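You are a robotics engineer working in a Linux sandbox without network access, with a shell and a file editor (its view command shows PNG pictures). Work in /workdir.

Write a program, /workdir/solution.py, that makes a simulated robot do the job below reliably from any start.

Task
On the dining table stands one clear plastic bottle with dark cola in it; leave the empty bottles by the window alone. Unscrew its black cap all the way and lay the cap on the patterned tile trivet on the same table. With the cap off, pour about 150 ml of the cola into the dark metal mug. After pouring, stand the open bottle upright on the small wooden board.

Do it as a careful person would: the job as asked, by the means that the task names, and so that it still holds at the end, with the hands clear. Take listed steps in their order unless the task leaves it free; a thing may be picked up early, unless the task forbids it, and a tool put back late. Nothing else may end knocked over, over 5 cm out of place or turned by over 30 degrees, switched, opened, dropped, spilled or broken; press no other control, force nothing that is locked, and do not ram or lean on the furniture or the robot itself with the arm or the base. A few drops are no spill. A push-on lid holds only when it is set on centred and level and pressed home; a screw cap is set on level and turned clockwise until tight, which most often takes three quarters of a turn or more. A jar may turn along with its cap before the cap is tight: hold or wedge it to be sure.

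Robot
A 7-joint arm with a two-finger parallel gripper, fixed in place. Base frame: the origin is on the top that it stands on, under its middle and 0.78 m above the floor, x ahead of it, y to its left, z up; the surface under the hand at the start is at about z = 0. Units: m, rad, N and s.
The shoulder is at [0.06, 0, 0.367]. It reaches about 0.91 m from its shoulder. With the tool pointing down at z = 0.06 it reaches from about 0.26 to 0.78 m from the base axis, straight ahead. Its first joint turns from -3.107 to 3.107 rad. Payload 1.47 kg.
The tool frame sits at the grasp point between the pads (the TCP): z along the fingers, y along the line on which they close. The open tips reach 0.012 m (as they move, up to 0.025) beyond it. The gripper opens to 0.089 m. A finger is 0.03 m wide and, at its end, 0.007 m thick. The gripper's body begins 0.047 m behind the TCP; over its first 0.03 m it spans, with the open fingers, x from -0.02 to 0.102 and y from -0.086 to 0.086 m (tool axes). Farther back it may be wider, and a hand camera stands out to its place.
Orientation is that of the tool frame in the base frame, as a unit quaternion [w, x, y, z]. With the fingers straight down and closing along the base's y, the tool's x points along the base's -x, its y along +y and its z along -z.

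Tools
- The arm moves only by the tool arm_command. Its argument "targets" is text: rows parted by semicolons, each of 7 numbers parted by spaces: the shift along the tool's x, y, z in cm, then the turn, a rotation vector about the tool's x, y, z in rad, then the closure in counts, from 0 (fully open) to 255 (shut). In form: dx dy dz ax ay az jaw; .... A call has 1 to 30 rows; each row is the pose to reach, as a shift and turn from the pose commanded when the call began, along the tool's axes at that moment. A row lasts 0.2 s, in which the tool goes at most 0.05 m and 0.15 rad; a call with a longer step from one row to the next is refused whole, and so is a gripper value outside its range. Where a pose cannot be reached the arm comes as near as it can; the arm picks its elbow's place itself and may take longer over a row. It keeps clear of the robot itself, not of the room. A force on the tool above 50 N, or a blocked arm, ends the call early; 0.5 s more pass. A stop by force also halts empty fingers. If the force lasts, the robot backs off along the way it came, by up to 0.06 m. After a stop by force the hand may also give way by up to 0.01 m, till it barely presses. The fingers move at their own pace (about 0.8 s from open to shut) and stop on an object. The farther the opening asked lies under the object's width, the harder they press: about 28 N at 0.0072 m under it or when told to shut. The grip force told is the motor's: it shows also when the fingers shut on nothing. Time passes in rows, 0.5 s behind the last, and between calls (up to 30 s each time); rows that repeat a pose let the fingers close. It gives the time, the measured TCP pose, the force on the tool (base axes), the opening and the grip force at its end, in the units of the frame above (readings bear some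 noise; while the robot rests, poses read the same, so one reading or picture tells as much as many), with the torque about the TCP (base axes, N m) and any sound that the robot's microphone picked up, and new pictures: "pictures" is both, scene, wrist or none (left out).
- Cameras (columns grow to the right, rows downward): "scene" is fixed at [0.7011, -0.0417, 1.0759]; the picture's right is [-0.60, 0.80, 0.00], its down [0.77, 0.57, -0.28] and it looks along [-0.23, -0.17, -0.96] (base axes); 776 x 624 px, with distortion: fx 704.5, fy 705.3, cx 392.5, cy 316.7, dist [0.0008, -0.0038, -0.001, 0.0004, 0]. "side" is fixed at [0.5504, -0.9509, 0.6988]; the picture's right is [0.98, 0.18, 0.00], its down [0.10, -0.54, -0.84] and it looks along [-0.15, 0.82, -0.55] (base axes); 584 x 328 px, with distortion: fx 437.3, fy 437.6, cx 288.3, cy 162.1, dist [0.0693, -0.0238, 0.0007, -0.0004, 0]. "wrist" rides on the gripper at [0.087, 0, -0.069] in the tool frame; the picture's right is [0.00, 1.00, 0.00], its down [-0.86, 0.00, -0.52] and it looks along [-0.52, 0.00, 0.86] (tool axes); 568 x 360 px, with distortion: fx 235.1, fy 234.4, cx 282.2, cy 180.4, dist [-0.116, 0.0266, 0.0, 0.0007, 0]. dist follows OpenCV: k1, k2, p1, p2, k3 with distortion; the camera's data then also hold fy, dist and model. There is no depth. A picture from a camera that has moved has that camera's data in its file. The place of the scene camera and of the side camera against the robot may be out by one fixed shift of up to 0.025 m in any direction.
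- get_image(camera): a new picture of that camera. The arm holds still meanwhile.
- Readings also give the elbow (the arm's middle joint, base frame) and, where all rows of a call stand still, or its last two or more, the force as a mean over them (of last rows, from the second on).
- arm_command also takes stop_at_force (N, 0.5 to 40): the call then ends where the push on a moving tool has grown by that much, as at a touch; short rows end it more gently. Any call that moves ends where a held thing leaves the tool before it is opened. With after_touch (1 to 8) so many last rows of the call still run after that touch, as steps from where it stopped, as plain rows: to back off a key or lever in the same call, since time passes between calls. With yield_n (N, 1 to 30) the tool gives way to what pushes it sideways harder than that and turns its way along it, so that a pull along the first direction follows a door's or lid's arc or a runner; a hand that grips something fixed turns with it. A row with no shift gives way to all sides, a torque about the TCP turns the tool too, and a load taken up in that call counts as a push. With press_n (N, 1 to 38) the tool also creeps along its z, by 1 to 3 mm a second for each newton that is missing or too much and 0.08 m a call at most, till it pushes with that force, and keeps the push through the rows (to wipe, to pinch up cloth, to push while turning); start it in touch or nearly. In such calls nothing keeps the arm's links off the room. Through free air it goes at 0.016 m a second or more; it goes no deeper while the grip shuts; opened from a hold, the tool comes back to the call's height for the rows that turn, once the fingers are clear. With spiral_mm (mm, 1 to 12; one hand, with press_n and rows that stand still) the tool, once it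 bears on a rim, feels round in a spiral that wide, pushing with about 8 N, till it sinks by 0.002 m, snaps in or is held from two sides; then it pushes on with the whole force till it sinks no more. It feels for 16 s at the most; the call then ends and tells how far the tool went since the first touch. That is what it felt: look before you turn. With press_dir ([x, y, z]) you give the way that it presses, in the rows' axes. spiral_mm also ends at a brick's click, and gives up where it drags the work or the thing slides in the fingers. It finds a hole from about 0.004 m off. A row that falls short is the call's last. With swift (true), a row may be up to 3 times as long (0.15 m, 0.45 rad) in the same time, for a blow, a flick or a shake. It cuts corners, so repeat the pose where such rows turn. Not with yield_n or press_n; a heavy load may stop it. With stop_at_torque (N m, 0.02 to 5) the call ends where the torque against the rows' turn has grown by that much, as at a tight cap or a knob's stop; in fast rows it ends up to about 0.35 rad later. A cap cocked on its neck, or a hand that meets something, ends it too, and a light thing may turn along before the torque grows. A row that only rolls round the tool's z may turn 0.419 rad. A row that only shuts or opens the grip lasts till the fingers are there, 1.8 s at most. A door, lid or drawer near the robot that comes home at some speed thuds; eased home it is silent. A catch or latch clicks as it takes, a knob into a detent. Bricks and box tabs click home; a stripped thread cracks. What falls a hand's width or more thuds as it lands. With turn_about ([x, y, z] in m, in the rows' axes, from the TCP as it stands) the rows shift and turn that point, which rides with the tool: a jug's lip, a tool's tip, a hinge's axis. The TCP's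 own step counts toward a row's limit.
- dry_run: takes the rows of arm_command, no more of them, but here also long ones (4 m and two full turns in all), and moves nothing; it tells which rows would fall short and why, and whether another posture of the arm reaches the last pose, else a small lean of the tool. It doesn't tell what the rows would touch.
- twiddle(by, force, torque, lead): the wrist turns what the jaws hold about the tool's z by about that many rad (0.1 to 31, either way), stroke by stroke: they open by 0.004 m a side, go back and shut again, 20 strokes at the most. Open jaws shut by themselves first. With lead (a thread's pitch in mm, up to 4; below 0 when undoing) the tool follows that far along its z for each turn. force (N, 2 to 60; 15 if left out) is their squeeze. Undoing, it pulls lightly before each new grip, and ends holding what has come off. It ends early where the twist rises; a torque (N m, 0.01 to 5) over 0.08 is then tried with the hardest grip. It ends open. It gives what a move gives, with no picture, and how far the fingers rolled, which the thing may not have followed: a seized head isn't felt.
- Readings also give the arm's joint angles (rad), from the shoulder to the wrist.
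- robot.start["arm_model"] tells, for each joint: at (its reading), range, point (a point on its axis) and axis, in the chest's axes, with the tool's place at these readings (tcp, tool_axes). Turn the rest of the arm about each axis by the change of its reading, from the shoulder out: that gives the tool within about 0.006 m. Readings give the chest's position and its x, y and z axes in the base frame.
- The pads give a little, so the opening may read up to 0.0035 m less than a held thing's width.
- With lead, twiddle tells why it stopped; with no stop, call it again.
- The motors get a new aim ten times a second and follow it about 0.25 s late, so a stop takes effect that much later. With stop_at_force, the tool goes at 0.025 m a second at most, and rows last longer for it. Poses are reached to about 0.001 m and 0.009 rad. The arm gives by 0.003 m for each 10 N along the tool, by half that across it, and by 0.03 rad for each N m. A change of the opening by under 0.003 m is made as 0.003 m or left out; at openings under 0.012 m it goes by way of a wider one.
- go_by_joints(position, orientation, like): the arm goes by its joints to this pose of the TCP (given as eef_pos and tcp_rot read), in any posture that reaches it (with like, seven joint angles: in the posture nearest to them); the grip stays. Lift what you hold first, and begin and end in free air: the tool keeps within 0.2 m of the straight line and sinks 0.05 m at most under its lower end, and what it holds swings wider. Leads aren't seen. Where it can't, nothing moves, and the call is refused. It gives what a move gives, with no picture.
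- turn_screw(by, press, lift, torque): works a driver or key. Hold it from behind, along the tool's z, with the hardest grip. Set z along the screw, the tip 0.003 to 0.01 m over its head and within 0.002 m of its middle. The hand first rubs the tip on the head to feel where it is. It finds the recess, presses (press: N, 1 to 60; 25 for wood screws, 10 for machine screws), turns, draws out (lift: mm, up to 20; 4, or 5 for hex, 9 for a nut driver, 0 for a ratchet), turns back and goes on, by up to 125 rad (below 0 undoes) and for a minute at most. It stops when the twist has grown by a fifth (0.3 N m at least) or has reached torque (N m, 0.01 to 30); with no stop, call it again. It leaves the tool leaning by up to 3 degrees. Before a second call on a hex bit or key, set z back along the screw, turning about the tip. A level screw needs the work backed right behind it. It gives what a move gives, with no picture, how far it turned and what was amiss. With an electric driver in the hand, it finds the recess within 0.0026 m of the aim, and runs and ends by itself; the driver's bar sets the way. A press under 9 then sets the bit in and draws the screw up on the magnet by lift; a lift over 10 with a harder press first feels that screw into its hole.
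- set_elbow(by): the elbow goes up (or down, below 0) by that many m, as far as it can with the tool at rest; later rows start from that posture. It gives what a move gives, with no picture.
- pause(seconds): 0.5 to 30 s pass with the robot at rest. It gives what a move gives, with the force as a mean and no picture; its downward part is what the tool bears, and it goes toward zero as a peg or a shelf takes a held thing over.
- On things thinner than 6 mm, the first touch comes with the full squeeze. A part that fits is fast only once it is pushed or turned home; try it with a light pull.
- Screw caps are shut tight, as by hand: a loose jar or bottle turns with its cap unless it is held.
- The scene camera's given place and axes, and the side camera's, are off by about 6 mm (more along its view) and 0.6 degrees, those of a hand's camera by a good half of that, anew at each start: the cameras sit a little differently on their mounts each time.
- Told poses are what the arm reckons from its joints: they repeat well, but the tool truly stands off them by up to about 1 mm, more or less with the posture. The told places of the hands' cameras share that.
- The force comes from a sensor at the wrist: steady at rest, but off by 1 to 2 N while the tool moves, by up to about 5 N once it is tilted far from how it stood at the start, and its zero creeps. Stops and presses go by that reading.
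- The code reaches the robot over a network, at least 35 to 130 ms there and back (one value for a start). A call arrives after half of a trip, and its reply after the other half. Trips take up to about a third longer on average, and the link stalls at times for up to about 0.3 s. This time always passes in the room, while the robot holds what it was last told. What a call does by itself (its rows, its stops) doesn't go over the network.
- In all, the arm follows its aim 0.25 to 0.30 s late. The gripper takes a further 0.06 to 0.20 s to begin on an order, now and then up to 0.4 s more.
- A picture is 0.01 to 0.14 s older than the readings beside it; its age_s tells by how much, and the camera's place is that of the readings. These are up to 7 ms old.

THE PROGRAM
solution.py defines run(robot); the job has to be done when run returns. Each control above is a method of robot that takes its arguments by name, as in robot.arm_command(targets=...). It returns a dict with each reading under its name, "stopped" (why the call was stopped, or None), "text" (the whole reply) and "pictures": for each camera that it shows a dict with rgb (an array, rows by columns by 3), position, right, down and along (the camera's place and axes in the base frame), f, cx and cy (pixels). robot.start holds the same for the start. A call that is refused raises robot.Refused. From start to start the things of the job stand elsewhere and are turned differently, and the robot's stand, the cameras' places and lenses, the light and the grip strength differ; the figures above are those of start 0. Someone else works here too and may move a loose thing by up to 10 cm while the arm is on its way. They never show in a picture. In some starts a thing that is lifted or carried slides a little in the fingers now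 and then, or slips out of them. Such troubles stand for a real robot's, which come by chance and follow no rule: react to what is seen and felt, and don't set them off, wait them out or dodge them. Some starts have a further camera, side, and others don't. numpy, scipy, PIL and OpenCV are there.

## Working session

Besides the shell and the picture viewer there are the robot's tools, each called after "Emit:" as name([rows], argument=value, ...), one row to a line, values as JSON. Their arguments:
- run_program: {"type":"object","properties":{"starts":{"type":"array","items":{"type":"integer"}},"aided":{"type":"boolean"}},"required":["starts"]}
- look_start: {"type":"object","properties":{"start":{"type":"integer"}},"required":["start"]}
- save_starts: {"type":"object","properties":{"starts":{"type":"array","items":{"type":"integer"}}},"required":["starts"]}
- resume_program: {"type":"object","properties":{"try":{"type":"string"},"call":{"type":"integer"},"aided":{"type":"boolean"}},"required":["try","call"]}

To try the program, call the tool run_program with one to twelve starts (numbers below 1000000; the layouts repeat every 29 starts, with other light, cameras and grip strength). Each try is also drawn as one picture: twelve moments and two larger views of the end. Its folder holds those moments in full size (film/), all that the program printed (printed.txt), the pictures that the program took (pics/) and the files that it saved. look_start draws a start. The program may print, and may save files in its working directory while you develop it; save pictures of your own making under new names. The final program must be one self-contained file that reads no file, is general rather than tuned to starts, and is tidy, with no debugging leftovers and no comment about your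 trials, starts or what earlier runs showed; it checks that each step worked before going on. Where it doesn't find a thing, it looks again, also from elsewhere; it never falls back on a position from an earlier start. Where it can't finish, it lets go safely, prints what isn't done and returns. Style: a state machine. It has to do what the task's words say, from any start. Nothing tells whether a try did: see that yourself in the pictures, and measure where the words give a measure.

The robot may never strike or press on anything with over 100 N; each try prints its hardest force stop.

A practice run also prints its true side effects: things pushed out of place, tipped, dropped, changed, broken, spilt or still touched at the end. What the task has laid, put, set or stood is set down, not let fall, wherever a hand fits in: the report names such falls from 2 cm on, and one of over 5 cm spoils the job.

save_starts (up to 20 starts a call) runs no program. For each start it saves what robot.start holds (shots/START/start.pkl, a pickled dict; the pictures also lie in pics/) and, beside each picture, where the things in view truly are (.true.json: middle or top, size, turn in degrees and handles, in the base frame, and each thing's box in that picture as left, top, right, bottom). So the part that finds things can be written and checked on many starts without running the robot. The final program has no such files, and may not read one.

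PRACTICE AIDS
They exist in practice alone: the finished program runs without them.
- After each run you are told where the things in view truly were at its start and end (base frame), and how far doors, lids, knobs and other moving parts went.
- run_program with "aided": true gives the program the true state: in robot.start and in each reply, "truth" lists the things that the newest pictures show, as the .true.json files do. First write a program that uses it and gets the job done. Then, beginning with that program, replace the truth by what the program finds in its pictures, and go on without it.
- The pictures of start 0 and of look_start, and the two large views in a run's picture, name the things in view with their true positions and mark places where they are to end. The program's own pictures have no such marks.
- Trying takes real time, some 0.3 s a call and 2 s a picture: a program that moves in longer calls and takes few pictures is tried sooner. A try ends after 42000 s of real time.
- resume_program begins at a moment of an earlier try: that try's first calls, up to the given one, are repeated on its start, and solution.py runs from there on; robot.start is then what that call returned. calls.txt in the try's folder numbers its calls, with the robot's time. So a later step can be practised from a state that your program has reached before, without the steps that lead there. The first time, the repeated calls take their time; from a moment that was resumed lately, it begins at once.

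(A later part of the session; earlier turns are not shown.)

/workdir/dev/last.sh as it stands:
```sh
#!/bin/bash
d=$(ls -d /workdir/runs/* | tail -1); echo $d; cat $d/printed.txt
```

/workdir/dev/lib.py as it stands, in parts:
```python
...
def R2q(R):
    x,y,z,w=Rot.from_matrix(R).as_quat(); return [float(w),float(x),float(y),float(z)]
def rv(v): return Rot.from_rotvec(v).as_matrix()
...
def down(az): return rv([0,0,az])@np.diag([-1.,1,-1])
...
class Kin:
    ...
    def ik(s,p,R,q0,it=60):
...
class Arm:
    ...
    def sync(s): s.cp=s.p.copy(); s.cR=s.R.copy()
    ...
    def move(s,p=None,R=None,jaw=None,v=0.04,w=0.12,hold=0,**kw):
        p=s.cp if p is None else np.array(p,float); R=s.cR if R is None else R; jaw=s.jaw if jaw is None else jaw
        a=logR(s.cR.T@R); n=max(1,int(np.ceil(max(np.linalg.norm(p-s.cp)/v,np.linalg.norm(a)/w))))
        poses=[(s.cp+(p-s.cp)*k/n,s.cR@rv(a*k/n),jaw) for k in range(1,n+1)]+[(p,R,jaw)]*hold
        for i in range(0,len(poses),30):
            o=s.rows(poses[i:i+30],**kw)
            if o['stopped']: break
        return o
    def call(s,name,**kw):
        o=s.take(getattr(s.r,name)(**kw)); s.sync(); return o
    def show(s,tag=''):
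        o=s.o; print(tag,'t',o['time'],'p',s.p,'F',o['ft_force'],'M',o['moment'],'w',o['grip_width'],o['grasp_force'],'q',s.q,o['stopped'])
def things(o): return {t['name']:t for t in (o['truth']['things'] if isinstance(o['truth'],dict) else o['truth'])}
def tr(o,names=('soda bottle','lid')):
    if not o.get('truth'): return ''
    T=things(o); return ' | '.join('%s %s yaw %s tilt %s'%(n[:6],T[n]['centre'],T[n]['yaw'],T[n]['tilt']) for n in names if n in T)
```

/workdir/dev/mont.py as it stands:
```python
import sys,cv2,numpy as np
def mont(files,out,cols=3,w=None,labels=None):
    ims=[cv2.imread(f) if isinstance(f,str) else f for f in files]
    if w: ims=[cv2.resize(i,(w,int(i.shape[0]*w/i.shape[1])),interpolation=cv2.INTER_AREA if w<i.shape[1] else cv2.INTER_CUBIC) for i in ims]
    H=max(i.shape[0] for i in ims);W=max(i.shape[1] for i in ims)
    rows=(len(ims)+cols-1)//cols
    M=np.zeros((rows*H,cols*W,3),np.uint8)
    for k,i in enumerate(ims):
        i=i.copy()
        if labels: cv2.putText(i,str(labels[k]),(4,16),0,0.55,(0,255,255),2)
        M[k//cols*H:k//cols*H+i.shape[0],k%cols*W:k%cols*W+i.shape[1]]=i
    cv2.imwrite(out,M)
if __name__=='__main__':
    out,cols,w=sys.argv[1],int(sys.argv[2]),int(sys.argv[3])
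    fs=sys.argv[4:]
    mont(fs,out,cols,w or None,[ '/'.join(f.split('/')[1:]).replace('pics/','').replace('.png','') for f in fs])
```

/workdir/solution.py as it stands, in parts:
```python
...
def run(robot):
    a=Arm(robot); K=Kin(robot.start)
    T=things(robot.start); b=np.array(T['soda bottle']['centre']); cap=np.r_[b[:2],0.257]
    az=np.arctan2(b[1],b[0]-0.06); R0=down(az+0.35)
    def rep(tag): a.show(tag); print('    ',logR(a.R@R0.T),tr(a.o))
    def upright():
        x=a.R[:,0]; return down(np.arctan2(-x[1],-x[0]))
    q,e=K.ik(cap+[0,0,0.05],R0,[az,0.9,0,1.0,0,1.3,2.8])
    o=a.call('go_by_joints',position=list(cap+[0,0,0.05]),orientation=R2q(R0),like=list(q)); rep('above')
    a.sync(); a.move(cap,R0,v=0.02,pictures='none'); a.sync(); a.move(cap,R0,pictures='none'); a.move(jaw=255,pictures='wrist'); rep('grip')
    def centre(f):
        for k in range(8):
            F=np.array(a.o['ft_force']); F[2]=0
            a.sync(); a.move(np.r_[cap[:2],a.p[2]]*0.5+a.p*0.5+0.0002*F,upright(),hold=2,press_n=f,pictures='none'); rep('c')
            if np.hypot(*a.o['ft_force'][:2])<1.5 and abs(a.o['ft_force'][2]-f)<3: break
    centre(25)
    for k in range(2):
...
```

```bash
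cd /workdir; dev/last.sh | tail -n +2 | sed 's/ q \[.*\] / /; s/soda b//' | paste - - | head -26 | cut -c1-230
```

```text
above t 6.7 p [0.6929 0.1271 0.3072] F [0.0, 0.2, -0.3] M [-0.03, 0.0, 0.0] w 0.0887 0.1 None	     [0.0039 0.0011 0.0031]  [0.693, 0.127, 0.129] yaw 45.0 tilt 0 | lid [0.693, 0.127, 0.245] yaw 45.0 tilt 0
grip t 10.3 p [0.6929 0.1266 0.2568] F [0.8, -0.2, 0.1] M [-0.03, 0.04, 0.02] w 0.0376 27.6 None	     [0.0033 0.003  0.0031]  [0.693, 0.127, 0.129] yaw 45.0 tilt 0 | lid [0.693, 0.127, 0.245] yaw 45.0 tilt 0
c t 11.6 p [0.6957 0.128  0.2571] F [-4.1, -0.6, 19.9] M [0.08, 0.43, 0.03] w 0.0376 27.7 None	     [ 0.0027 -0.0096  0.0069]  [0.695, 0.128, 0.129] yaw 45.0 tilt 1 | lid [0.696, 0.129, 0.245] yaw 45.0 tilt 1
c t 12.9 p [0.6956 0.1276 0.257 ] F [-3.9, -0.7, 23.6] M [0.06, 0.24, 0.01] w 0.0376 27.8 None	     [ 0.0046 -0.0091 -0.0013]  [0.695, 0.128, 0.129] yaw 45.0 tilt 1 | lid [0.696, 0.128, 0.245] yaw 45.0 tilt 1
c t 14.2 p [0.6941 0.1278 0.2569] F [-2.7, -0.8, 24.3] M [0.18, -0.04, 0.0] w 0.0376 27.6 None	     [ 0.0024 -0.0159 -0.0013]  [0.694, 0.128, 0.129] yaw 45.0 tilt 0 | lid [0.694, 0.128, 0.245] yaw 45.0 tilt 0
c t 15.4 p [0.6936 0.127  0.2567] F [-3.1, -0.5, 25.5] M [0.06, -0.12, 0.0] w 0.0376 27.3 None	     [-0.003   0.0033 -0.0013]  [0.693, 0.127, 0.129] yaw 45.0 tilt 0 | lid [0.694, 0.127, 0.245] yaw 45.0 tilt 0
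c t 16.7 p [0.6933 0.127  0.2566] F [1.5, 0.1, 24.0] M [-0.04, -0.04, 0.0] w 0.0376 27.2 None	     [-0.0049  0.0028 -0.0013]  [0.693, 0.127, 0.129] yaw 45.0 tilt 0 | lid [0.693, 0.127, 0.244] yaw 45.0 tilt 0
c t 18.0 p [0.6931 0.1269 0.2567] F [1.6, 0.5, 25.4] M [-0.2, 0.08, -0.02] w 0.0376 28.0 None	     [-0.0033 -0.003  -0.0013]  [0.693, 0.127, 0.129] yaw 45.0 tilt 0 | lid [0.693, 0.127, 0.244] yaw 45.0 tilt 0
c t 19.2 p [0.6931 0.1269 0.2567] F [-0.5, -0.9, 24.8] M [-0.13, 0.01, -0.01] w 0.0376 28.1 None	     [-0.0039 -0.0011 -0.0013]  [0.693, 0.127, 0.129] yaw 45.0 tilt 0 | lid [0.693, 0.127, 0.244] yaw 45.0 tilt 0
turn t 20.1 p [0.6932 0.1267 0.2569] F [-0.2, -0.9, 24.7] M [-0.17, -0.01, -0.19] w 0.0376 28.0 None	     [0.     0.     0.3435]  [0.693, 0.127, 0.129] yaw 45.0 tilt 0 | lid [0.693, 0.127, 0.245] yaw 65.0 tilt 0
turn t 21.1 p [0.6934 0.1266 0.2571] F [-1.8, -1.3, 26.0] M [0.02, 0.03, -0.08] w 0.0376 27.8 None	     [-0.0025  0.0014  0.699 ]  [0.693, 0.127, 0.129] yaw 45.0 tilt 0 | lid [0.693, 0.127, 0.245] yaw 85.0 tilt 0
c t 22.4 p [0.6911 0.1264 0.2577] F [4.5, 0.0, 6.2] M [0.0, -0.61, 0.0] w 0.0376 27.9 None	     [-0.0009 -0.0045  0.699 ]  [0.692, 0.127, 0.129] yaw 45.0 tilt 1 | lid [0.691, 0.127, 0.245] yaw 85.0 tilt 0
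c t 23.6 p [0.6925 0.1266 0.2574] F [4.2, 0.3, 3.2] M [-0.1, -0.72, -0.02] w 0.0376 27.8 None	     [-0.0006  0.002   0.699 ]  [0.693, 0.127, 0.129] yaw 45.0 tilt 0 | lid [0.692, 0.127, 0.245] yaw 85.0 tilt 0
c t 24.9 p [0.6924 0.1275 0.2572] F [1.7, 0.7, 3.1] M [-0.16, -0.66, 0.03] w 0.0376 27.6 None	     [-0.0002  0.0084  0.7018]  [0.692, 0.128, 0.129] yaw 48.0 tilt 0 | lid [0.692, 0.128, 0.245] yaw 86.0 tilt 0
c t 26.2 p [0.6925 0.1273 0.2572] F [0.7, 0.2, 3.9] M [-0.21, -0.49, 0.01] w 0.0376 27.5 None	     [0.0009 0.0045 0.7034]  [0.692, 0.128, 0.129] yaw 48.0 tilt 0 | lid [0.692, 0.128, 0.245] yaw 86.0 tilt 0
turn t 28.9 p [0.6922 0.1263 0.2585] F [-0.6, -0.4, 4.7] M [-0.17, -0.12, -0.03] w 0.0376 28.3 None	     [ 0.0122 -0.0023  2.7016]  [0.691, 0.126, 0.129] yaw 52.0 tilt 0 | lid [0.691, 0.126, 0.246] yaw -160.0 tilt 0
pull t 30.2 p [0.691  0.1259 0.2597] F [0.0, -0.4, -7.5] M [0.01, -0.01, -0.01] w 0.0376 28.1 None	     [ 0.0297 -0.0032  2.7016]  [0.689, 0.127, 0.13] yaw 53.0 tilt 1 | lid [0.69, 0.126, 0.247] yaw -160.0 tilt 1
turn t 33.8 p [0.6944 0.1254 0.2597] F [0.3, -1.2, 3.2] M [-0.18, -0.03, -0.01] w 0.0376 28.1 None	     [ 0.0046 -0.008  -1.5836]  [0.695, 0.124, 0.129] yaw 74.0 tilt 1 | lid [0.694, 0.125, 0.248] yaw -45.0 tilt 1
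pull t 35.1 p [0.6919 0.1264 0.2604] F [0.1, 0.1, -7.6] M [-0.01, 0.01, 0.0] w 0.0376 27.6 None	     [-0.0006  0.0021 -1.5808]  [0.691, 0.126, 0.13] yaw 73.0 tilt 1 | lid [0.692, 0.126, 0.248] yaw -45.0 tilt 1
regrip t 43.4 p [0.6928 0.1262 0.2562] F [0.0, -1.1, 2.0] M [-0.04, 0.01, 0.0] w 0.0373 27.5 None	     [-0.0019 -0.0005 -0.1003]  [0.692, 0.125, 0.129] yaw 73.0 tilt 0 | lid [0.692, 0.126, 0.247] yaw -46.0 tilt 0
turn t 46.2 p [0.6922 0.1281 0.2569] F [-1.5, -0.9, 3.5] M [-0.02, 0.03, -0.01] w 0.0373 27.2 None	     [ 0.0006 -0.0023  1.9083]  [0.692, 0.127, 0.129] yaw 79.0 tilt 0 | lid [0.693, 0.128, 0.248] yaw 69.0 tilt 0
pull t 47.7 p [0.6928 0.1278 0.2626] F [0.2, 0.1, -0.2] M [-0.01, 0.03, 0.0] w 0.0373 27.1 None	     [ 0.0006 -0.0022  1.902 ]  [0.692, 0.127, 0.129] yaw 79.0 tilt 0 | lid [0.693, 0.127, 0.253] yaw 69.0 tilt 0
off t 49.0 p [0.693  0.1271 0.2905] F [0.2, 0.1, -0.2] M [-0.01, 0.03, 0.0] w 0.0373 27.5 None	     [ 0.0006 -0.0022  1.902 ]  [0.692, 0.127, 0.129] yaw 79.0 tilt 0 | lid [0.693, 0.127, 0.281] yaw 69.0 tilt 0
above t 54.5 p [0.3246 0.0731 0.0645] F [-0.2, 0.1, 0.0] M [-0.02, -0.02, 0.0] w 0.0373 27.7 None	     [ 0.0013 -0.0045  1.902 ]  [0.692, 0.127, 0.129] yaw 79.0 tilt 0 | lid [0.325, 0.072, 0.055] yaw 69.0 tilt 0
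touch t 56.6 p [0.3249 0.0726 0.0408] F [-0.1, -0.3, 0.1] M [0.03, 0.0, -0.01] w 0.0373 27.3 stopped in row 2: the force on the tool changed by as much as was asked; the commanded pose now lies on the row's line, as far along as t
up t 60.7 p [0.3234 0.0734 0.2884] F [0.1, -0.2, -0.5] M [0.02, 0.03, 0.0] w 0.068 0.1 None	     [-0.001  -0.0051  1.902 ]  [0.692, 0.127, 0.129] yaw 79.0 tilt 0 | lid [0.325, 0.073, 0.028] yaw 69.0 tilt 0
```

```bash
cd /workdir
mkdir -p src; cat > src/10_kin.py <<'E'
# ------------------------------------------------------------------ geometry

UP = np.array([0.0, 0.0, 1.0])


def turn(vector):
    """Rotation matrix of a rotation vector."""
    return Rotation.from_rotvec(vector).as_matrix()


def turn_vector(matrix):
    return Rotation.from_matrix(matrix).as_rotvec()


def heading(angle):
    return np.array([np.cos(angle), np.sin(angle), 0.0])


def at_height(point, z):
    return np.array([point[0], point[1], z])


def tool_down(angle):
    """Fingers straight down, the hand camera looking out along `angle`."""
    return turn(UP * angle) @ np.diag([-1.0, 1.0, -1.0])


def tool_sideways(angle):
    """Fingers along `angle` and a little downward, the hand camera underneath."""
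    return tool_down(angle) @ turn([0.0, GRASP_DIP - np.pi / 2, 0.0])


def between(start, end, step, step_turn):
    """Evenly spaced poses from behind `start` up to `end`."""
    (p0, r0), (p1, r1) = start, end
    swing = turn_vector(r0.T @ r1)
    n = int(np.ceil(max(np.linalg.norm(p1 - p0) / step, np.linalg.norm(swing) / step_turn, 1)))
    return [(p0 + (p1 - p0) * k / n, r0 @ turn(swing * k / n)) for k in range(1, n + 1)]


class ArmModel:
    """Kinematics of the arm, for many postures at once."""

    def __init__(self, start):
        model, chest = start["arm_model"], np.array(start["chest position"])
        self.zero = np.array(model["at"])
        self.low, self.high = np.array(model["range"]).T
        self.points = np.array(model["point"]) + chest
        self.axes = np.array(model["axis"])
        self.axes /= np.linalg.norm(self.axes, axis=1, keepdims=True)
        self.tcp = np.array(model["tcp"]) + chest
        self.tool = np.array(model["tool_axes"]).T
        self.shoulder = self.points[0]
        self.skew = [np.cross(np.eye(3), axis) for axis in self.axes]

    def bearing(self, point):
        return np.arctan2(point[1] - self.shoulder[1], point[0] - self.shoulder[0])

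    def radius(self, point):
        return np.hypot(point[0] - self.shoulder[0], point[1] - self.shoulder[1])

    def forward(self, q):
        """Tool places, tool axes, joint points and joint axes of the postures q (n x 7)."""
        rot, shift = np.tile(np.eye(3), (len(q), 1, 1)), np.zeros((len(q), 3))
        points, axes = [], []
        for i, skew in enumerate(self.skew):
            points.append(rot @ self.points[i] + shift)
            axes.append(rot @ self.axes[i])
            angle = (q[:, i] - self.zero[i])[:, None, None]
            rot = rot @ (np.eye(3) + np.sin(angle) * skew + (1 - np.cos(angle)) * (skew @ skew))
            shift = points[-1] - rot @ self.points[i]
        return rot @ self.tcp + shift, rot @ self.tool, np.stack(points, 1), np.stack(axes, 1)

    def solve(self, q, places, turns, rounds):
        """The postures reached from q by least joint motion, and what they miss by."""
        for _ in range(rounds):
            tcp, tool, points, axes = self.forward(q)
            miss = np.hstack([places - tcp, 0.3 * turn_vector(turns @ tool.transpose(0, 2, 1))])
            jac = np.concatenate([np.cross(axes, tcp[:, None] - points), 0.3 * axes], 2)
            gram = jac.transpose(0, 2, 1) @ jac + 1e-4 * np.eye(6)
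            step = (jac @ np.linalg.solve(gram, miss[..., None]))[..., 0]
            step /= np.maximum(1, np.abs(step).max(1, keepdims=True) / 0.3)
            q = np.clip(q + step, self.low, self.high)
        return q, np.linalg.norm(miss, axis=1)

    def room(self, q):
        """How far (rad) each posture is from a joint's end or from the stretched elbow."""
        return np.minimum(np.minimum(q - self.low, self.high - q).min(-1), q[..., 3] - STRETCHED)
E
cat > dev/t2.py <<'E'
import numpy as np,pickle
from scipy.spatial.transform import Rotation
np.set_printoptions(precision=2,suppress=True,linewidth=170)
GRASP_DIP=np.radians(12); STRETCHED=0.4
exec(open('src/10_kin.py').read())
M=ArmModel(pickle.load(open('shots/1/start.pkl','rb')))
print(tool_sideways(0))
def solve(p,R,seed):
    q,e=M.solve(np.array([seed],float),p[None],R[None],40); return q[0],e[0]
def follow(q,poses):
    for p1,R1 in poses:
        t,R,_,_=M.forward(q[None])
        for p,R in between((t[0],R[0]),(p1,R1),0.02,0.1): q,e=M.solve(q[None],p[None],R[None],3); q=q[0]
    return q,e[0]
for name,b in [('bottle',[0.692,0.127,0.14]),('far',[0.58,-0.45,0.14]),('board',[0.396,0.452,0.147])]:
  b=np.array(b); az=M.bearing(b)
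  for d in (0,15,30,45,60,75,90,110):
    R=tool_sideways(az+np.radians(d))
    q,e=solve(b,R,[az-0.3,0.6,0,1.8,2.0,1.3,-0.7]); P=M.forward(q[None])[2][0]
    print(name,d,q,'%.4f'%e,'room %.2f'%M.room(q),'W',P[4],'E',P[3])
E
python3 dev/t2.py
```

```text
[[-0.21  0.    0.98]
 [ 0.    1.    0.  ]
 [-0.98  0.   -0.21]]
bottle 0 [-0.23  0.75  0.42  2.09  3.05  1.   -0.26] 0.0082 room 0.00 W [0.47 0.06 0.26] E [ 0.29 -0.03  0.55]
bottle 15 [-0.16  0.73  0.24  2.05  2.67  0.95  0.02] 0.0000 room 0.39 W [0.49 0.03 0.27] E [ 0.29 -0.02  0.55]
bottle 30 [-0.15  0.76  0.15  1.97  2.26  1.    0.26] 0.0000 room 0.80 W [ 0.51 -0.01  0.26] E [ 0.3  -0.03  0.54]
bottle 45 [-0.14  0.83  0.06  1.82  1.9   1.13  0.45] 0.0000 room 1.16 W [ 0.54 -0.04  0.26] E [ 0.31 -0.03  0.52]
bottle 60 [-0.13  0.95 -0.02  1.6   1.61  1.31  0.6 ] 0.0000 room 1.11 W [ 0.58 -0.08  0.25] E [ 0.33 -0.04  0.49]
bottle 75 [-0.14  1.12 -0.06  1.28  1.39  1.52  0.73] 0.0000 room 0.88 W [ 0.63 -0.1   0.25] E [ 0.34 -0.04  0.45]
bottle 90 [-0.16  1.44 -0.06  0.7   1.24  1.79  0.92] 0.0000 room 0.30 W [ 0.68 -0.11  0.24] E [ 0.35 -0.05  0.35]
bottle 110 [-0.28  1.56  0.43  0.49  0.58  1.94  0.99] 0.0698 room 0.09 W [ 0.69 -0.12  0.24] E [ 0.35 -0.06  0.32]
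far 0 [-1.11  0.84  0.41  1.91  3.05  0.9  -0.28] 0.0095 room 0.00 W [ 0.4  -0.32  0.26] E [ 0.19 -0.21  0.53]
far 15 [-1.04  0.81  0.24  1.87  2.66  0.86  0.05] 0.0000 room 0.40 W [ 0.38 -0.35  0.27] E [ 0.2  -0.21  0.53]
far 30 [-1.03  0.85  0.15  1.79  2.24  0.93  0.32] 0.0000 room 0.82 W [ 0.36 -0.38  0.26] E [ 0.2  -0.21  0.52]
far 45 [-1.02  0.93  0.06  1.64  1.88  1.08  0.54] 0.0000 room 1.13 W [ 0.35 -0.43  0.26] E [ 0.2  -0.22  0.5 ]
far 60 [-1.02  1.06 -0.02  1.4   1.61  1.29  0.7 ] 0.0000 room 1.00 W [ 0.35 -0.48  0.25] E [ 0.21 -0.24  0.46]
far 75 [-1.04  1.29 -0.06  0.98  1.4   1.53  0.87] 0.0000 room 0.58 W [ 0.36 -0.53  0.24] E [ 0.21 -0.26  0.4 ]
far 90 [-1.2   1.52  0.46  0.6   0.74  1.62  1.06] 0.0280 room 0.20 W [ 0.36 -0.56  0.23] E [ 0.19 -0.27  0.33]
far 110 [-1.24  1.68  0.98  0.42  0.11  1.83  1.16] 0.0977 room 0.02 W [ 0.36 -0.56  0.23] E [ 0.19 -0.26  0.31]
board 0 [ 0.46  0.59  0.42  2.41  3.05  1.15 -0.22] 0.0070 room 0.00 W [0.27 0.26 0.27] E [0.23 0.11 0.58]
board 15 [ 0.53  0.57  0.23  2.36  2.67  1.11 -0.01] 0.0000 room 0.39 W [0.31 0.24 0.27] E [0.23 0.11 0.59]
board 30 [0.53 0.6  0.13 2.27 2.26 1.13 0.17] 0.0000 room 0.79 W [0.36 0.23 0.27] E [0.24 0.11 0.58]
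board 45 [0.54 0.67 0.04 2.13 1.9  1.21 0.33] 0.0000 room 1.03 W [0.4  0.22 0.27] E [0.25 0.12 0.56]
board 60 [ 0.55  0.77 -0.03  1.93  1.6   1.35  0.45] 0.0000 room 1.23 W [0.46 0.23 0.27] E [0.27 0.13 0.54]
board 75 [ 0.57  0.9  -0.07  1.68  1.36  1.52  0.55] 0.0000 room 1.16 W [0.51 0.25 0.26] E [0.28 0.14 0.51]
board 90 [ 0.58  1.06 -0.09  1.36  1.18  1.72  0.63] 0.0000 room 0.96 W [0.55 0.28 0.26] E [0.3  0.15 0.46]
board 110 [ 0.56  1.47 -0.04  0.59  1.01  2.08  0.83] 0.0000 room 0.19 W [0.6  0.33 0.25] E [0.31 0.16 0.34]
```

```bash
cd /workdir; python3 - <<'E'
import pickle
st=pickle.load(open('shots/1/start.pkl','rb'))
open('dev/model1.py','w').write('START1='+repr({k:st[k] for k in ('arm_model','chest position')})+'\n')
E
cat > dev/e4.py <<'E'
def side(az,dip=np.radians(12)): return down(az)@rv([0,dip-np.pi/2,0])
def hd(a): return np.array([np.cos(a),np.sin(a),0])
def run(robot):
    print('arm_model' in robot.start)
    a=Arm(robot); K=Kin(START1)
    def rep(tag): a.show(tag); print('    ',a.o.get('mean force'),tr(a.o,('soda bottle',)))
    b=np.array([0.692,0.127,0.14]); az=np.arctan2(b[1],b[0]-0.06); phi=az+0.7; R=side(phi); u=hd(phi)
    pre=b-0.10*u+[0,0,0.15]
    q,e=K.ik(pre,R,[az-0.3,0.6,0,1.8,2.0,1.3,0.3])
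    a.move(a.p+[0,0,0.1],jaw=0,pictures='none')
    a.call('go_by_joints',position=list(pre),orientation=R2q(R),like=list(q)); rep('pre')
    a.move(pictures='both')
    a.sync(); a.move(b-0.10*u,R,pictures='both'); rep('low')
    a.sync(); a.move(b-0.003*u,R,v=0.01,stop_at_force=6,pictures='both'); rep('in')
    a.call('pause',seconds=2); rep('tare')
    a.move(jaw=255,pictures='both'); rep('grip')
    a.sync(); a.move(b+[0,0,0.03],R,v=0.01,pictures='none'); a.call('pause',seconds=2); rep('lift')
    a.sync(); a.move(b+[0,0,0.18],R,v=0.02,pictures='both'); rep('high')
    m=np.array([0.502,0.329,0])-0.014*hd(np.radians(144)); phi=np.arctan2(m[1],m[0]-0.06)+0.6; psi=phi-np.pi/2; d=hd(psi); k=np.cross(UP,d)
    def pose(t):
        T=rv(k*t); ax=T@UP
        z=np.interp(np.degrees(t),[0,20,40,55,70,90],[0.43,0.40,0.31,0.24,0.195,0.18])
        lip=m-0.01*d+[0,0,z]; mouth=lip-0.012*(T@d)
        return mouth-ax*0.113,T@side(phi)
    a.sync(); a.move(*pose(0),v=0.02,pictures='both'); rep('over')
    for t in (10,20,30,40,50,55,60):
        a.sync(); a.move(*pose(np.radians(t)),v=0.02,w=0.06,pictures='none'); a.call('pause',seconds=1); rep(str(t))
    a.move(pictures='both')
    for t in np.arange(62,92,2.):
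        a.sync(); a.move(*pose(np.radians(t)),w=0.02,pictures='scene'); robot.get_image(camera='side'); F=[]
        for j in range(5): a.call('pause',seconds=1); F.append(a.o['mean force'][2])
        rep(str(t)); print('   tilt',np.degrees(np.arccos((a.R@side(0).T@UP)[2])),F)
    for t in (70,55,40,20,0):
        a.sync(); a.move(*pose(np.radians(t)),v=0.02,w=0.06,pictures='none'); a.call('pause',seconds=1); rep(str(t))
    a.move(pictures='both')
E
cat dev/lib.py dev/model1.py dev/e4.py > solution.py
```

```text
(no output)
```

Emit:
resume_program(try="runs/009_start1", call=38, aided=true)

```text
start 1: the program ran to its end; ended at 265 s after 142 calls; force stops 0; side effects: soda bottle is still touched; picture: runs/010_start1/film.png
truly, at the start (base frame, m): soda bottle middle [0.693, 0.127, 0.129], turned 45.0 degrees; middle pewter measure middle [0.502, 0.329, 0.075], turned 144.0 degrees; small board middle [0.396, 0.452, 0.006], turned 45.0 degrees; lid middle [0.693, 0.127, 0.245], turned 45.0 degrees
truly, at the end (base frame, m): soda bottle middle [0.494, 0.332, 0.306], turned 98.0 degrees; middle pewter measure middle [0.502, 0.329, 0.075], turned 144.0 degrees; small board middle [0.396, 0.452, 0.006], turned 45.0 degrees; lid middle [0.325, 0.073, 0.028], turned 69.0 degrees; rubber drip mat middle [0.693, 0.127, 0.003], turned 45.0 degrees; tile trivet middle [0.325, 0.071, 0.008], turned 67.0 degrees
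t 80
   tilt 79.85939216258757 [-8.37, -8.33, -8.32, -8.32, -8.34]
82.0 t 209.8 p [0.3972 0.364  0.1821] F [0.6, 0.8, -8.1] M [-0.01, -0.29, 0.06] w 0.0792 27.5 q [0.089 0.562 0.293 2.454 2.032 1.342 1.494] None
     [0.72, 0.78, -8.1] soda b [0.389, 0.371, 0.18] yaw 74.0 tilt 82
   tilt 82.03401027400513 [-8.24, -8.21, -8.2, -8.13, -8.1]
84.0 t 219.1 p [0.3973 0.3639 0.1845] F [0.9, 0.8, -7.6] M [0.02, -0.26, 0.11] w 0.0792 27.6 q [0.084 0.557 0.298 2.461 2.042 1.346 1.52 ] None
     [0.83, 0.79, -7.45] soda b [0.389, 0.371, 0.183] yaw 73.0 tilt 84
   tilt 83.78554936688546 [-7.86, -7.74, -7.65, -7.53, -7.45]
86.0 t 228.4 p [0.3976 0.3637 0.1872] F [0.6, 0.7, -6.5] M [0.01, -0.22, 0.06] w 0.0792 28.0 q [0.077 0.552 0.304 2.464 2.039 1.347 1.569] None
     [0.7, 0.76, -6.58] soda b [0.389, 0.371, 0.187] yaw 71.0 tilt 86
   tilt 86.41560367256278 [-7.09, -6.85, -6.72, -6.65, -6.58]
88.0 t 237.6 p [0.3978 0.3634 0.1896] F [0.9, 0.6, -6.0] M [0.04, -0.19, 0.1] w 0.0792 27.8 q [0.072 0.55  0.307 2.463 2.03  1.353 1.6  ] None
     [0.91, 0.75, -6.05] soda b [0.389, 0.371, 0.189] yaw 71.0 tilt 88
   tilt 88.02904017833056 [-6.4, -6.24, -6.18, -6.1, -6.05]
90.0 t 246.9 p [0.3975 0.3637 0.1921] F [0.7, 0.6, -5.5] M [0.09, -0.16, 0.07] w 0.0792 27.4 q [0.065 0.55  0.311 2.464 2.028 1.361 1.63 ] None
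     [0.75, 0.64, -5.37] soda b [0.389, 0.371, 0.192] yaw 70.0 tilt 90
   tilt 89.94462546966797 [-5.76, -5.56, -5.49, -5.4, -5.37]
70 t 250.4 p [0.4014 0.3626 0.1675] F [0.9, 0.7, -5.2] M [-0.01, -0.24, 0.1] w 0.0792 27.4 q [0.117 0.572 0.274 2.442 2.054 1.299 1.29 ] None
     [0.85, 0.7, -5.02] soda b [0.394, 0.369, 0.164] yaw 80.0 tilt 70
55 t 253.7 p [0.4104 0.358  0.1854] F [1.0, 0.8, -5.2] M [0.0, -0.24, 0.11] w 0.0792 28.2 q [0.14  0.469 0.265 2.475 2.094 1.244 1.089] None
     [0.81, 0.9, -5.3] soda b [0.404, 0.365, 0.179] yaw 87.0 tilt 55
40 t 256.9 p [0.4271 0.3531 0.2308] F [1.0, 0.8, -5.4] M [0.03, -0.2, 0.11] w 0.0792 27.7 q [0.155 0.284 0.265 2.505 2.11  1.15  0.984] None
     [0.91, 0.86, -5.33] soda b [0.422, 0.359, 0.223] yaw 92.0 tilt 40
20 t 260.4 p [0.457  0.342  0.2983] F [1.0, 0.8, -5.3] M [0.05, -0.11, 0.1] w 0.0792 27.9 q [0.166 0.07  0.257 2.491 2.079 1.014 0.857] None
     [0.91, 0.96, -5.25] soda b [0.455, 0.347, 0.288] yaw 96.0 tilt 20
0 t 263.9 p [0.4928 0.3287 0.3167] F [1.0, 0.9, -5.3] M [0.07, -0.01, 0.07] w 0.0792 27.7 q [0.155 0.066 0.236 2.424 2.073 0.958 0.569] None
     [0.86, 1.07, -5.3] soda b [0.494, 0.332, 0.306] yaw 98.0 tilt 0
```

```bash
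cd /workdir; dev/last.sh | tail -n +2 | sed 's/ q \[.*\] / /; s/soda b//' | head -66 | cut -c1-160
```

```text
True
pre t 64.8 p [0.6303 0.0484 0.2902] F [-0.1, 0.6, -0.8] M [0.07, -0.08, -0.07] w 0.0887 0.1 None
     None  [0.692, 0.127, 0.129] yaw 79.0 tilt 0
low t 67.2 p [0.6296 0.0486 0.1395] F [0.0, 0.3, -0.7] M [0.07, -0.07, -0.03] w 0.0887 0.0 None
     None  [0.692, 0.127, 0.129] yaw 79.0 tilt 0
in t 71.8 p [0.6899 0.1246 0.1396] F [0.1, 0.8, -0.8] M [0.07, -0.08, -0.06] w 0.0887 0.0 None
     None  [0.692, 0.127, 0.129] yaw 79.0 tilt 0
tare t 74.4 p [0.6899 0.1244 0.1397] F [0.1, 0.8, -0.6] M [0.04, -0.06, -0.06] w 0.0887 0.1 None
     [0.17, 0.91, -0.69]  [0.692, 0.127, 0.129] yaw 79.0 tilt 0
grip t 76.2 p [0.6899 0.1243 0.1397] F [0.1, 0.9, -0.6] M [0.08, -0.05, -0.16] w 0.0792 28.3 None
     [0.12, 0.88, -0.52]  [0.692, 0.127, 0.129] yaw 79.0 tilt 0
lift t 80.5 p [0.6924 0.1271 0.1701] F [0.2, 0.7, -8.0] M [0.01, -0.02, -0.04] w 0.0792 28.0 None
     [0.17, 0.86, -8.1]  [0.695, 0.13, 0.159] yaw 80.0 tilt 0
high t 82.9 p [0.6919 0.1263 0.3192] F [0.2, 0.8, -7.9] M [-0.01, -0.02, -0.05] w 0.0792 27.5 None
     None  [0.694, 0.13, 0.309] yaw 80.0 tilt 0
over t 86.6 p [0.4927 0.329  0.3179] F [0.5, 0.3, -8.2] M [0.06, -0.01, 0.06] w 0.0792 28.2 None
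     None  [0.494, 0.333, 0.307] yaw 98.0 tilt 1
10 t 89.5 p [0.4748 0.3345 0.3061] F [0.5, 0.6, -7.7] M [-0.04, -0.07, 0.04] w 0.0792 27.6 None
     [0.54, 0.67, -7.92]  [0.474, 0.339, 0.296] yaw 98.0 tilt 10
20 t 92.7 p [0.4567 0.3414 0.2978] F [0.7, 0.6, -7.9] M [-0.04, -0.14, 0.06] w 0.0792 27.7 None
     [0.63, 0.5, -7.96]  [0.455, 0.346, 0.288] yaw 96.0 tilt 20
30 t 95.7 p [0.4414 0.3477 0.2637] F [0.6, 0.6, -8.1] M [-0.03, -0.21, 0.05] w 0.0792 28.2 None
     [0.5, 0.69, -7.96]  [0.438, 0.353, 0.254] yaw 94.0 tilt 30
40 t 98.5 p [0.4274 0.3529 0.2313] F [0.3, 0.6, -7.8] M [-0.1, -0.26, 0.03] w 0.0792 27.1 None
     [0.37, 0.62, -7.86]  [0.422, 0.359, 0.223] yaw 92.0 tilt 40
50 t 101.5 p [0.415  0.3567 0.1997] F [0.5, 0.8, -7.9] M [-0.1, -0.31, 0.04] w 0.0792 27.9 None
     [0.61, 0.67, -7.99]  [0.409, 0.363, 0.193] yaw 89.0 tilt 50
55 t 104.2 p [0.4108 0.3593 0.1849] F [0.5, 0.8, -8.0] M [-0.1, -0.33, 0.04] w 0.0792 27.7 None
     [0.43, 0.75, -7.82]  [0.404, 0.366, 0.179] yaw 87.0 tilt 55
60 t 106.8 p [0.4066 0.3597 0.1788] F [0.4, 0.6, -8.0] M [-0.09, -0.35, 0.04] w 0.0792 28.1 None
     [0.57, 0.48, -7.86]  [0.399, 0.366, 0.174] yaw 85.0 tilt 60
62.0 t 117.0 p [0.4054 0.3611 0.1772] F [0.5, 0.8, -8.1] M [-0.08, -0.35, 0.05] w 0.0792 28.3 None
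     [0.53, 0.62, -7.97]  [0.398, 0.368, 0.172] yaw 84.0 tilt 62
   tilt 61.95501329375898 [-7.99, -7.99, -8.02, -7.99, -7.97]
64.0 t 126.3 p [0.4036 0.3612 0.1736] F [0.4, 0.8, -7.8] M [-0.12, -0.35, 0.04] w 0.0792 27.9 None
     [0.42, 0.81, -7.85]  [0.396, 0.368, 0.169] yaw 83.0 tilt 64
   tilt 64.3029690977904 [-7.91, -7.91, -7.85, -7.86, -7.85]
66.0 t 135.6 p [0.4024 0.3624 0.1722] F [0.6, 0.7, -8.1] M [-0.08, -0.35, 0.07] w 0.0792 27.6 None
     [0.57, 0.85, -7.99]  [0.395, 0.369, 0.168] yaw 82.0 tilt 66
   tilt 65.8886831650465 [-7.93, -7.92, -7.94, -7.97, -7.99]
68.0 t 144.8 p [0.4014 0.3623 0.17  ] F [0.5, 0.8, -8.2] M [-0.05, -0.36, 0.06] w 0.0792 27.8 None
     [0.55, 0.65, -8.08]  [0.393, 0.369, 0.166] yaw 81.0 tilt 68
   tilt 68.02315035042442 [-8.04, -8.05, -8.08, -8.07, -8.08]
70.0 t 154.1 p [0.401  0.3623 0.1678] F [0.5, 0.7, -8.3] M [-0.05, -0.36, 0.05] w 0.0792 28.2 None
     [0.64, 0.72, -8.18]  [0.393, 0.369, 0.164] yaw 80.0 tilt 70
   tilt 69.90638069139285 [-8.09, -8.09, -8.11, -8.16, -8.18]
72.0 t 163.3 p [0.3999 0.363  0.1694] F [0.5, 0.8, -8.2] M [-0.05, -0.35, 0.05] w 0.0792 27.7 None
     [0.71, 0.83, -8.21]  [0.392, 0.37, 0.166] yaw 79.0 tilt 72
   tilt 72.23816215342822 [-8.22, -8.24, -8.23, -8.2, -8.21]
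74.0 t 172.6 p [0.3987 0.3627 0.1728] F [0.6, 0.9, -8.4] M [-0.02, -0.35, 0.06] w 0.0792 28.0 None
     [0.54, 0.87, -8.21]  [0.39, 0.37, 0.17] yaw 78.0 tilt 74
   tilt 74.04496018872871 [-8.24, -8.23, -8.2, -8.21, -8.21]
76.0 t 181.9 p [0.3979 0.3635 0.1743] F [0.7, 0.9, -8.5] M [0.0, -0.34, 0.08] w 0.0792 27.8 None
     [0.68, 0.87, -8.32]  [0.39, 0.371, 0.172] yaw 77.0 tilt 76
   tilt 75.65691468667984 [-8.27, -8.28, -8.3, -8.28, -8.32]
78.0 t 191.3 p [0.3981 0.3636 0.1776] F [0.8, 0.9, -8.4] M [-0.02, -0.32, 0.1] w 0.0792 27.9 None
     [0.69, 0.84, -8.36]  [0.39, 0.371, 0.175] yaw 76.0 tilt 78
   tilt 78.26884924612422 [-8.41, -8.4, -8.38, -8.36, -8.36]
80.0 t 200.6 p [0.398  0.3635 0.1798] F [0.9, 0.6, -8.3] M [-0.02, -0.31, 0.11] w 0.0792 28.4 None
     [0.78, 0.83, -8.34]  [0.389, 0.371, 0.178] yaw 75.0 tilt 80
   tilt 79.85939216258757 [-8.37, -8.33, -8.32, -8.32, -8.34]
82.0 t 209.8 p [0.3972 0.364  0.1821] F [0.6, 0.8, -8.1] M [-0.01, -0.29, 0.06] w 0.0792 27.5 None
     [0.72, 0.78, -8.1]  [0.389, 0.371, 0.18] yaw 74.0 tilt 82
   tilt 82.03401027400513 [-8.24, -8.21, -8.2, -8.13, -8.1]
84.0 t 219.1 p [0.3973 0.3639 0.1845] F [0.9, 0.8, -7.6] M [0.02, -0.26, 0.11] w 0.0792 27.6 None
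     [0.83, 0.79, -7.45]  [0.389, 0.371, 0.183] yaw 73.0 tilt 84
```

```bash
cd /workdir
ls runs/010_start1/pics | tr '\n' ' '
```

```text
048_scene.json 048_scene.png 048_wrist.json 048_wrist.png 051_scene.json 051_scene.png 051_wrist.json 051_wrist.png 052_scene.json 052_scene.png 052_wrist.json 052_wrist.png 053_scene.json 053_scene.png 053_wrist.json 053_wrist.png 055_scene.json 055_scene.png 055_wrist.json 055_wrist.png 058_scene.json 058_scene.png 058_wrist.json 058_wrist.png 059_scene.json 059_scene.png 059_wrist.json 059_wrist.png 077_scene.json 077_scene.png 077_wrist.json 077_wrist.png 078_scene.json 078_scene.png 079_side.json 079_side.png 086_scene.json 086_scene.png 087_side.json 087_side.png 094_scene.json 094_scene.png 095_side.json 095_side.png 102_scene.json 102_scene.png 103_side.json 103_side.png 110_scene.json 110_scene.png 111_side.json 111_side.png 118_scene.json 118_scene.png 119_side.json 119_side.png 126_scene.json 126_scene.png 127_side.json 127_side.png 133_scene.json 133_scene.png 134_side.json 134_side.png 140_scene.json 140_scene.png 141_side.json 141_side.png 147_scene.json 147_scene.png 148_side.json 148_side.png 154_scene.json 154_scene.png 155_side.json 155_side.png 161_scene.json 161_scene.png 162_side.json 162_side.png 168_scene.json 168_scene.png 169_side.json 169_side.png 175_scene.json 175_scene.png 176_side.json 176_side.png 182_scene.json 182_scene.png 183_side.json 183_side.png 200_scene.json 200_scene.png 200_wrist.json 200_wrist.png 
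```

```bash
cd /workdir; p=runs/010_start1/pics; python3 dev/mont.py view/a.png 3 640 $p/{051,052,053,055,058,077}_wrist.png $p/{052,077,168}_scene.png $p/{079,162,169}_side.png
```

```text
(no output)
```

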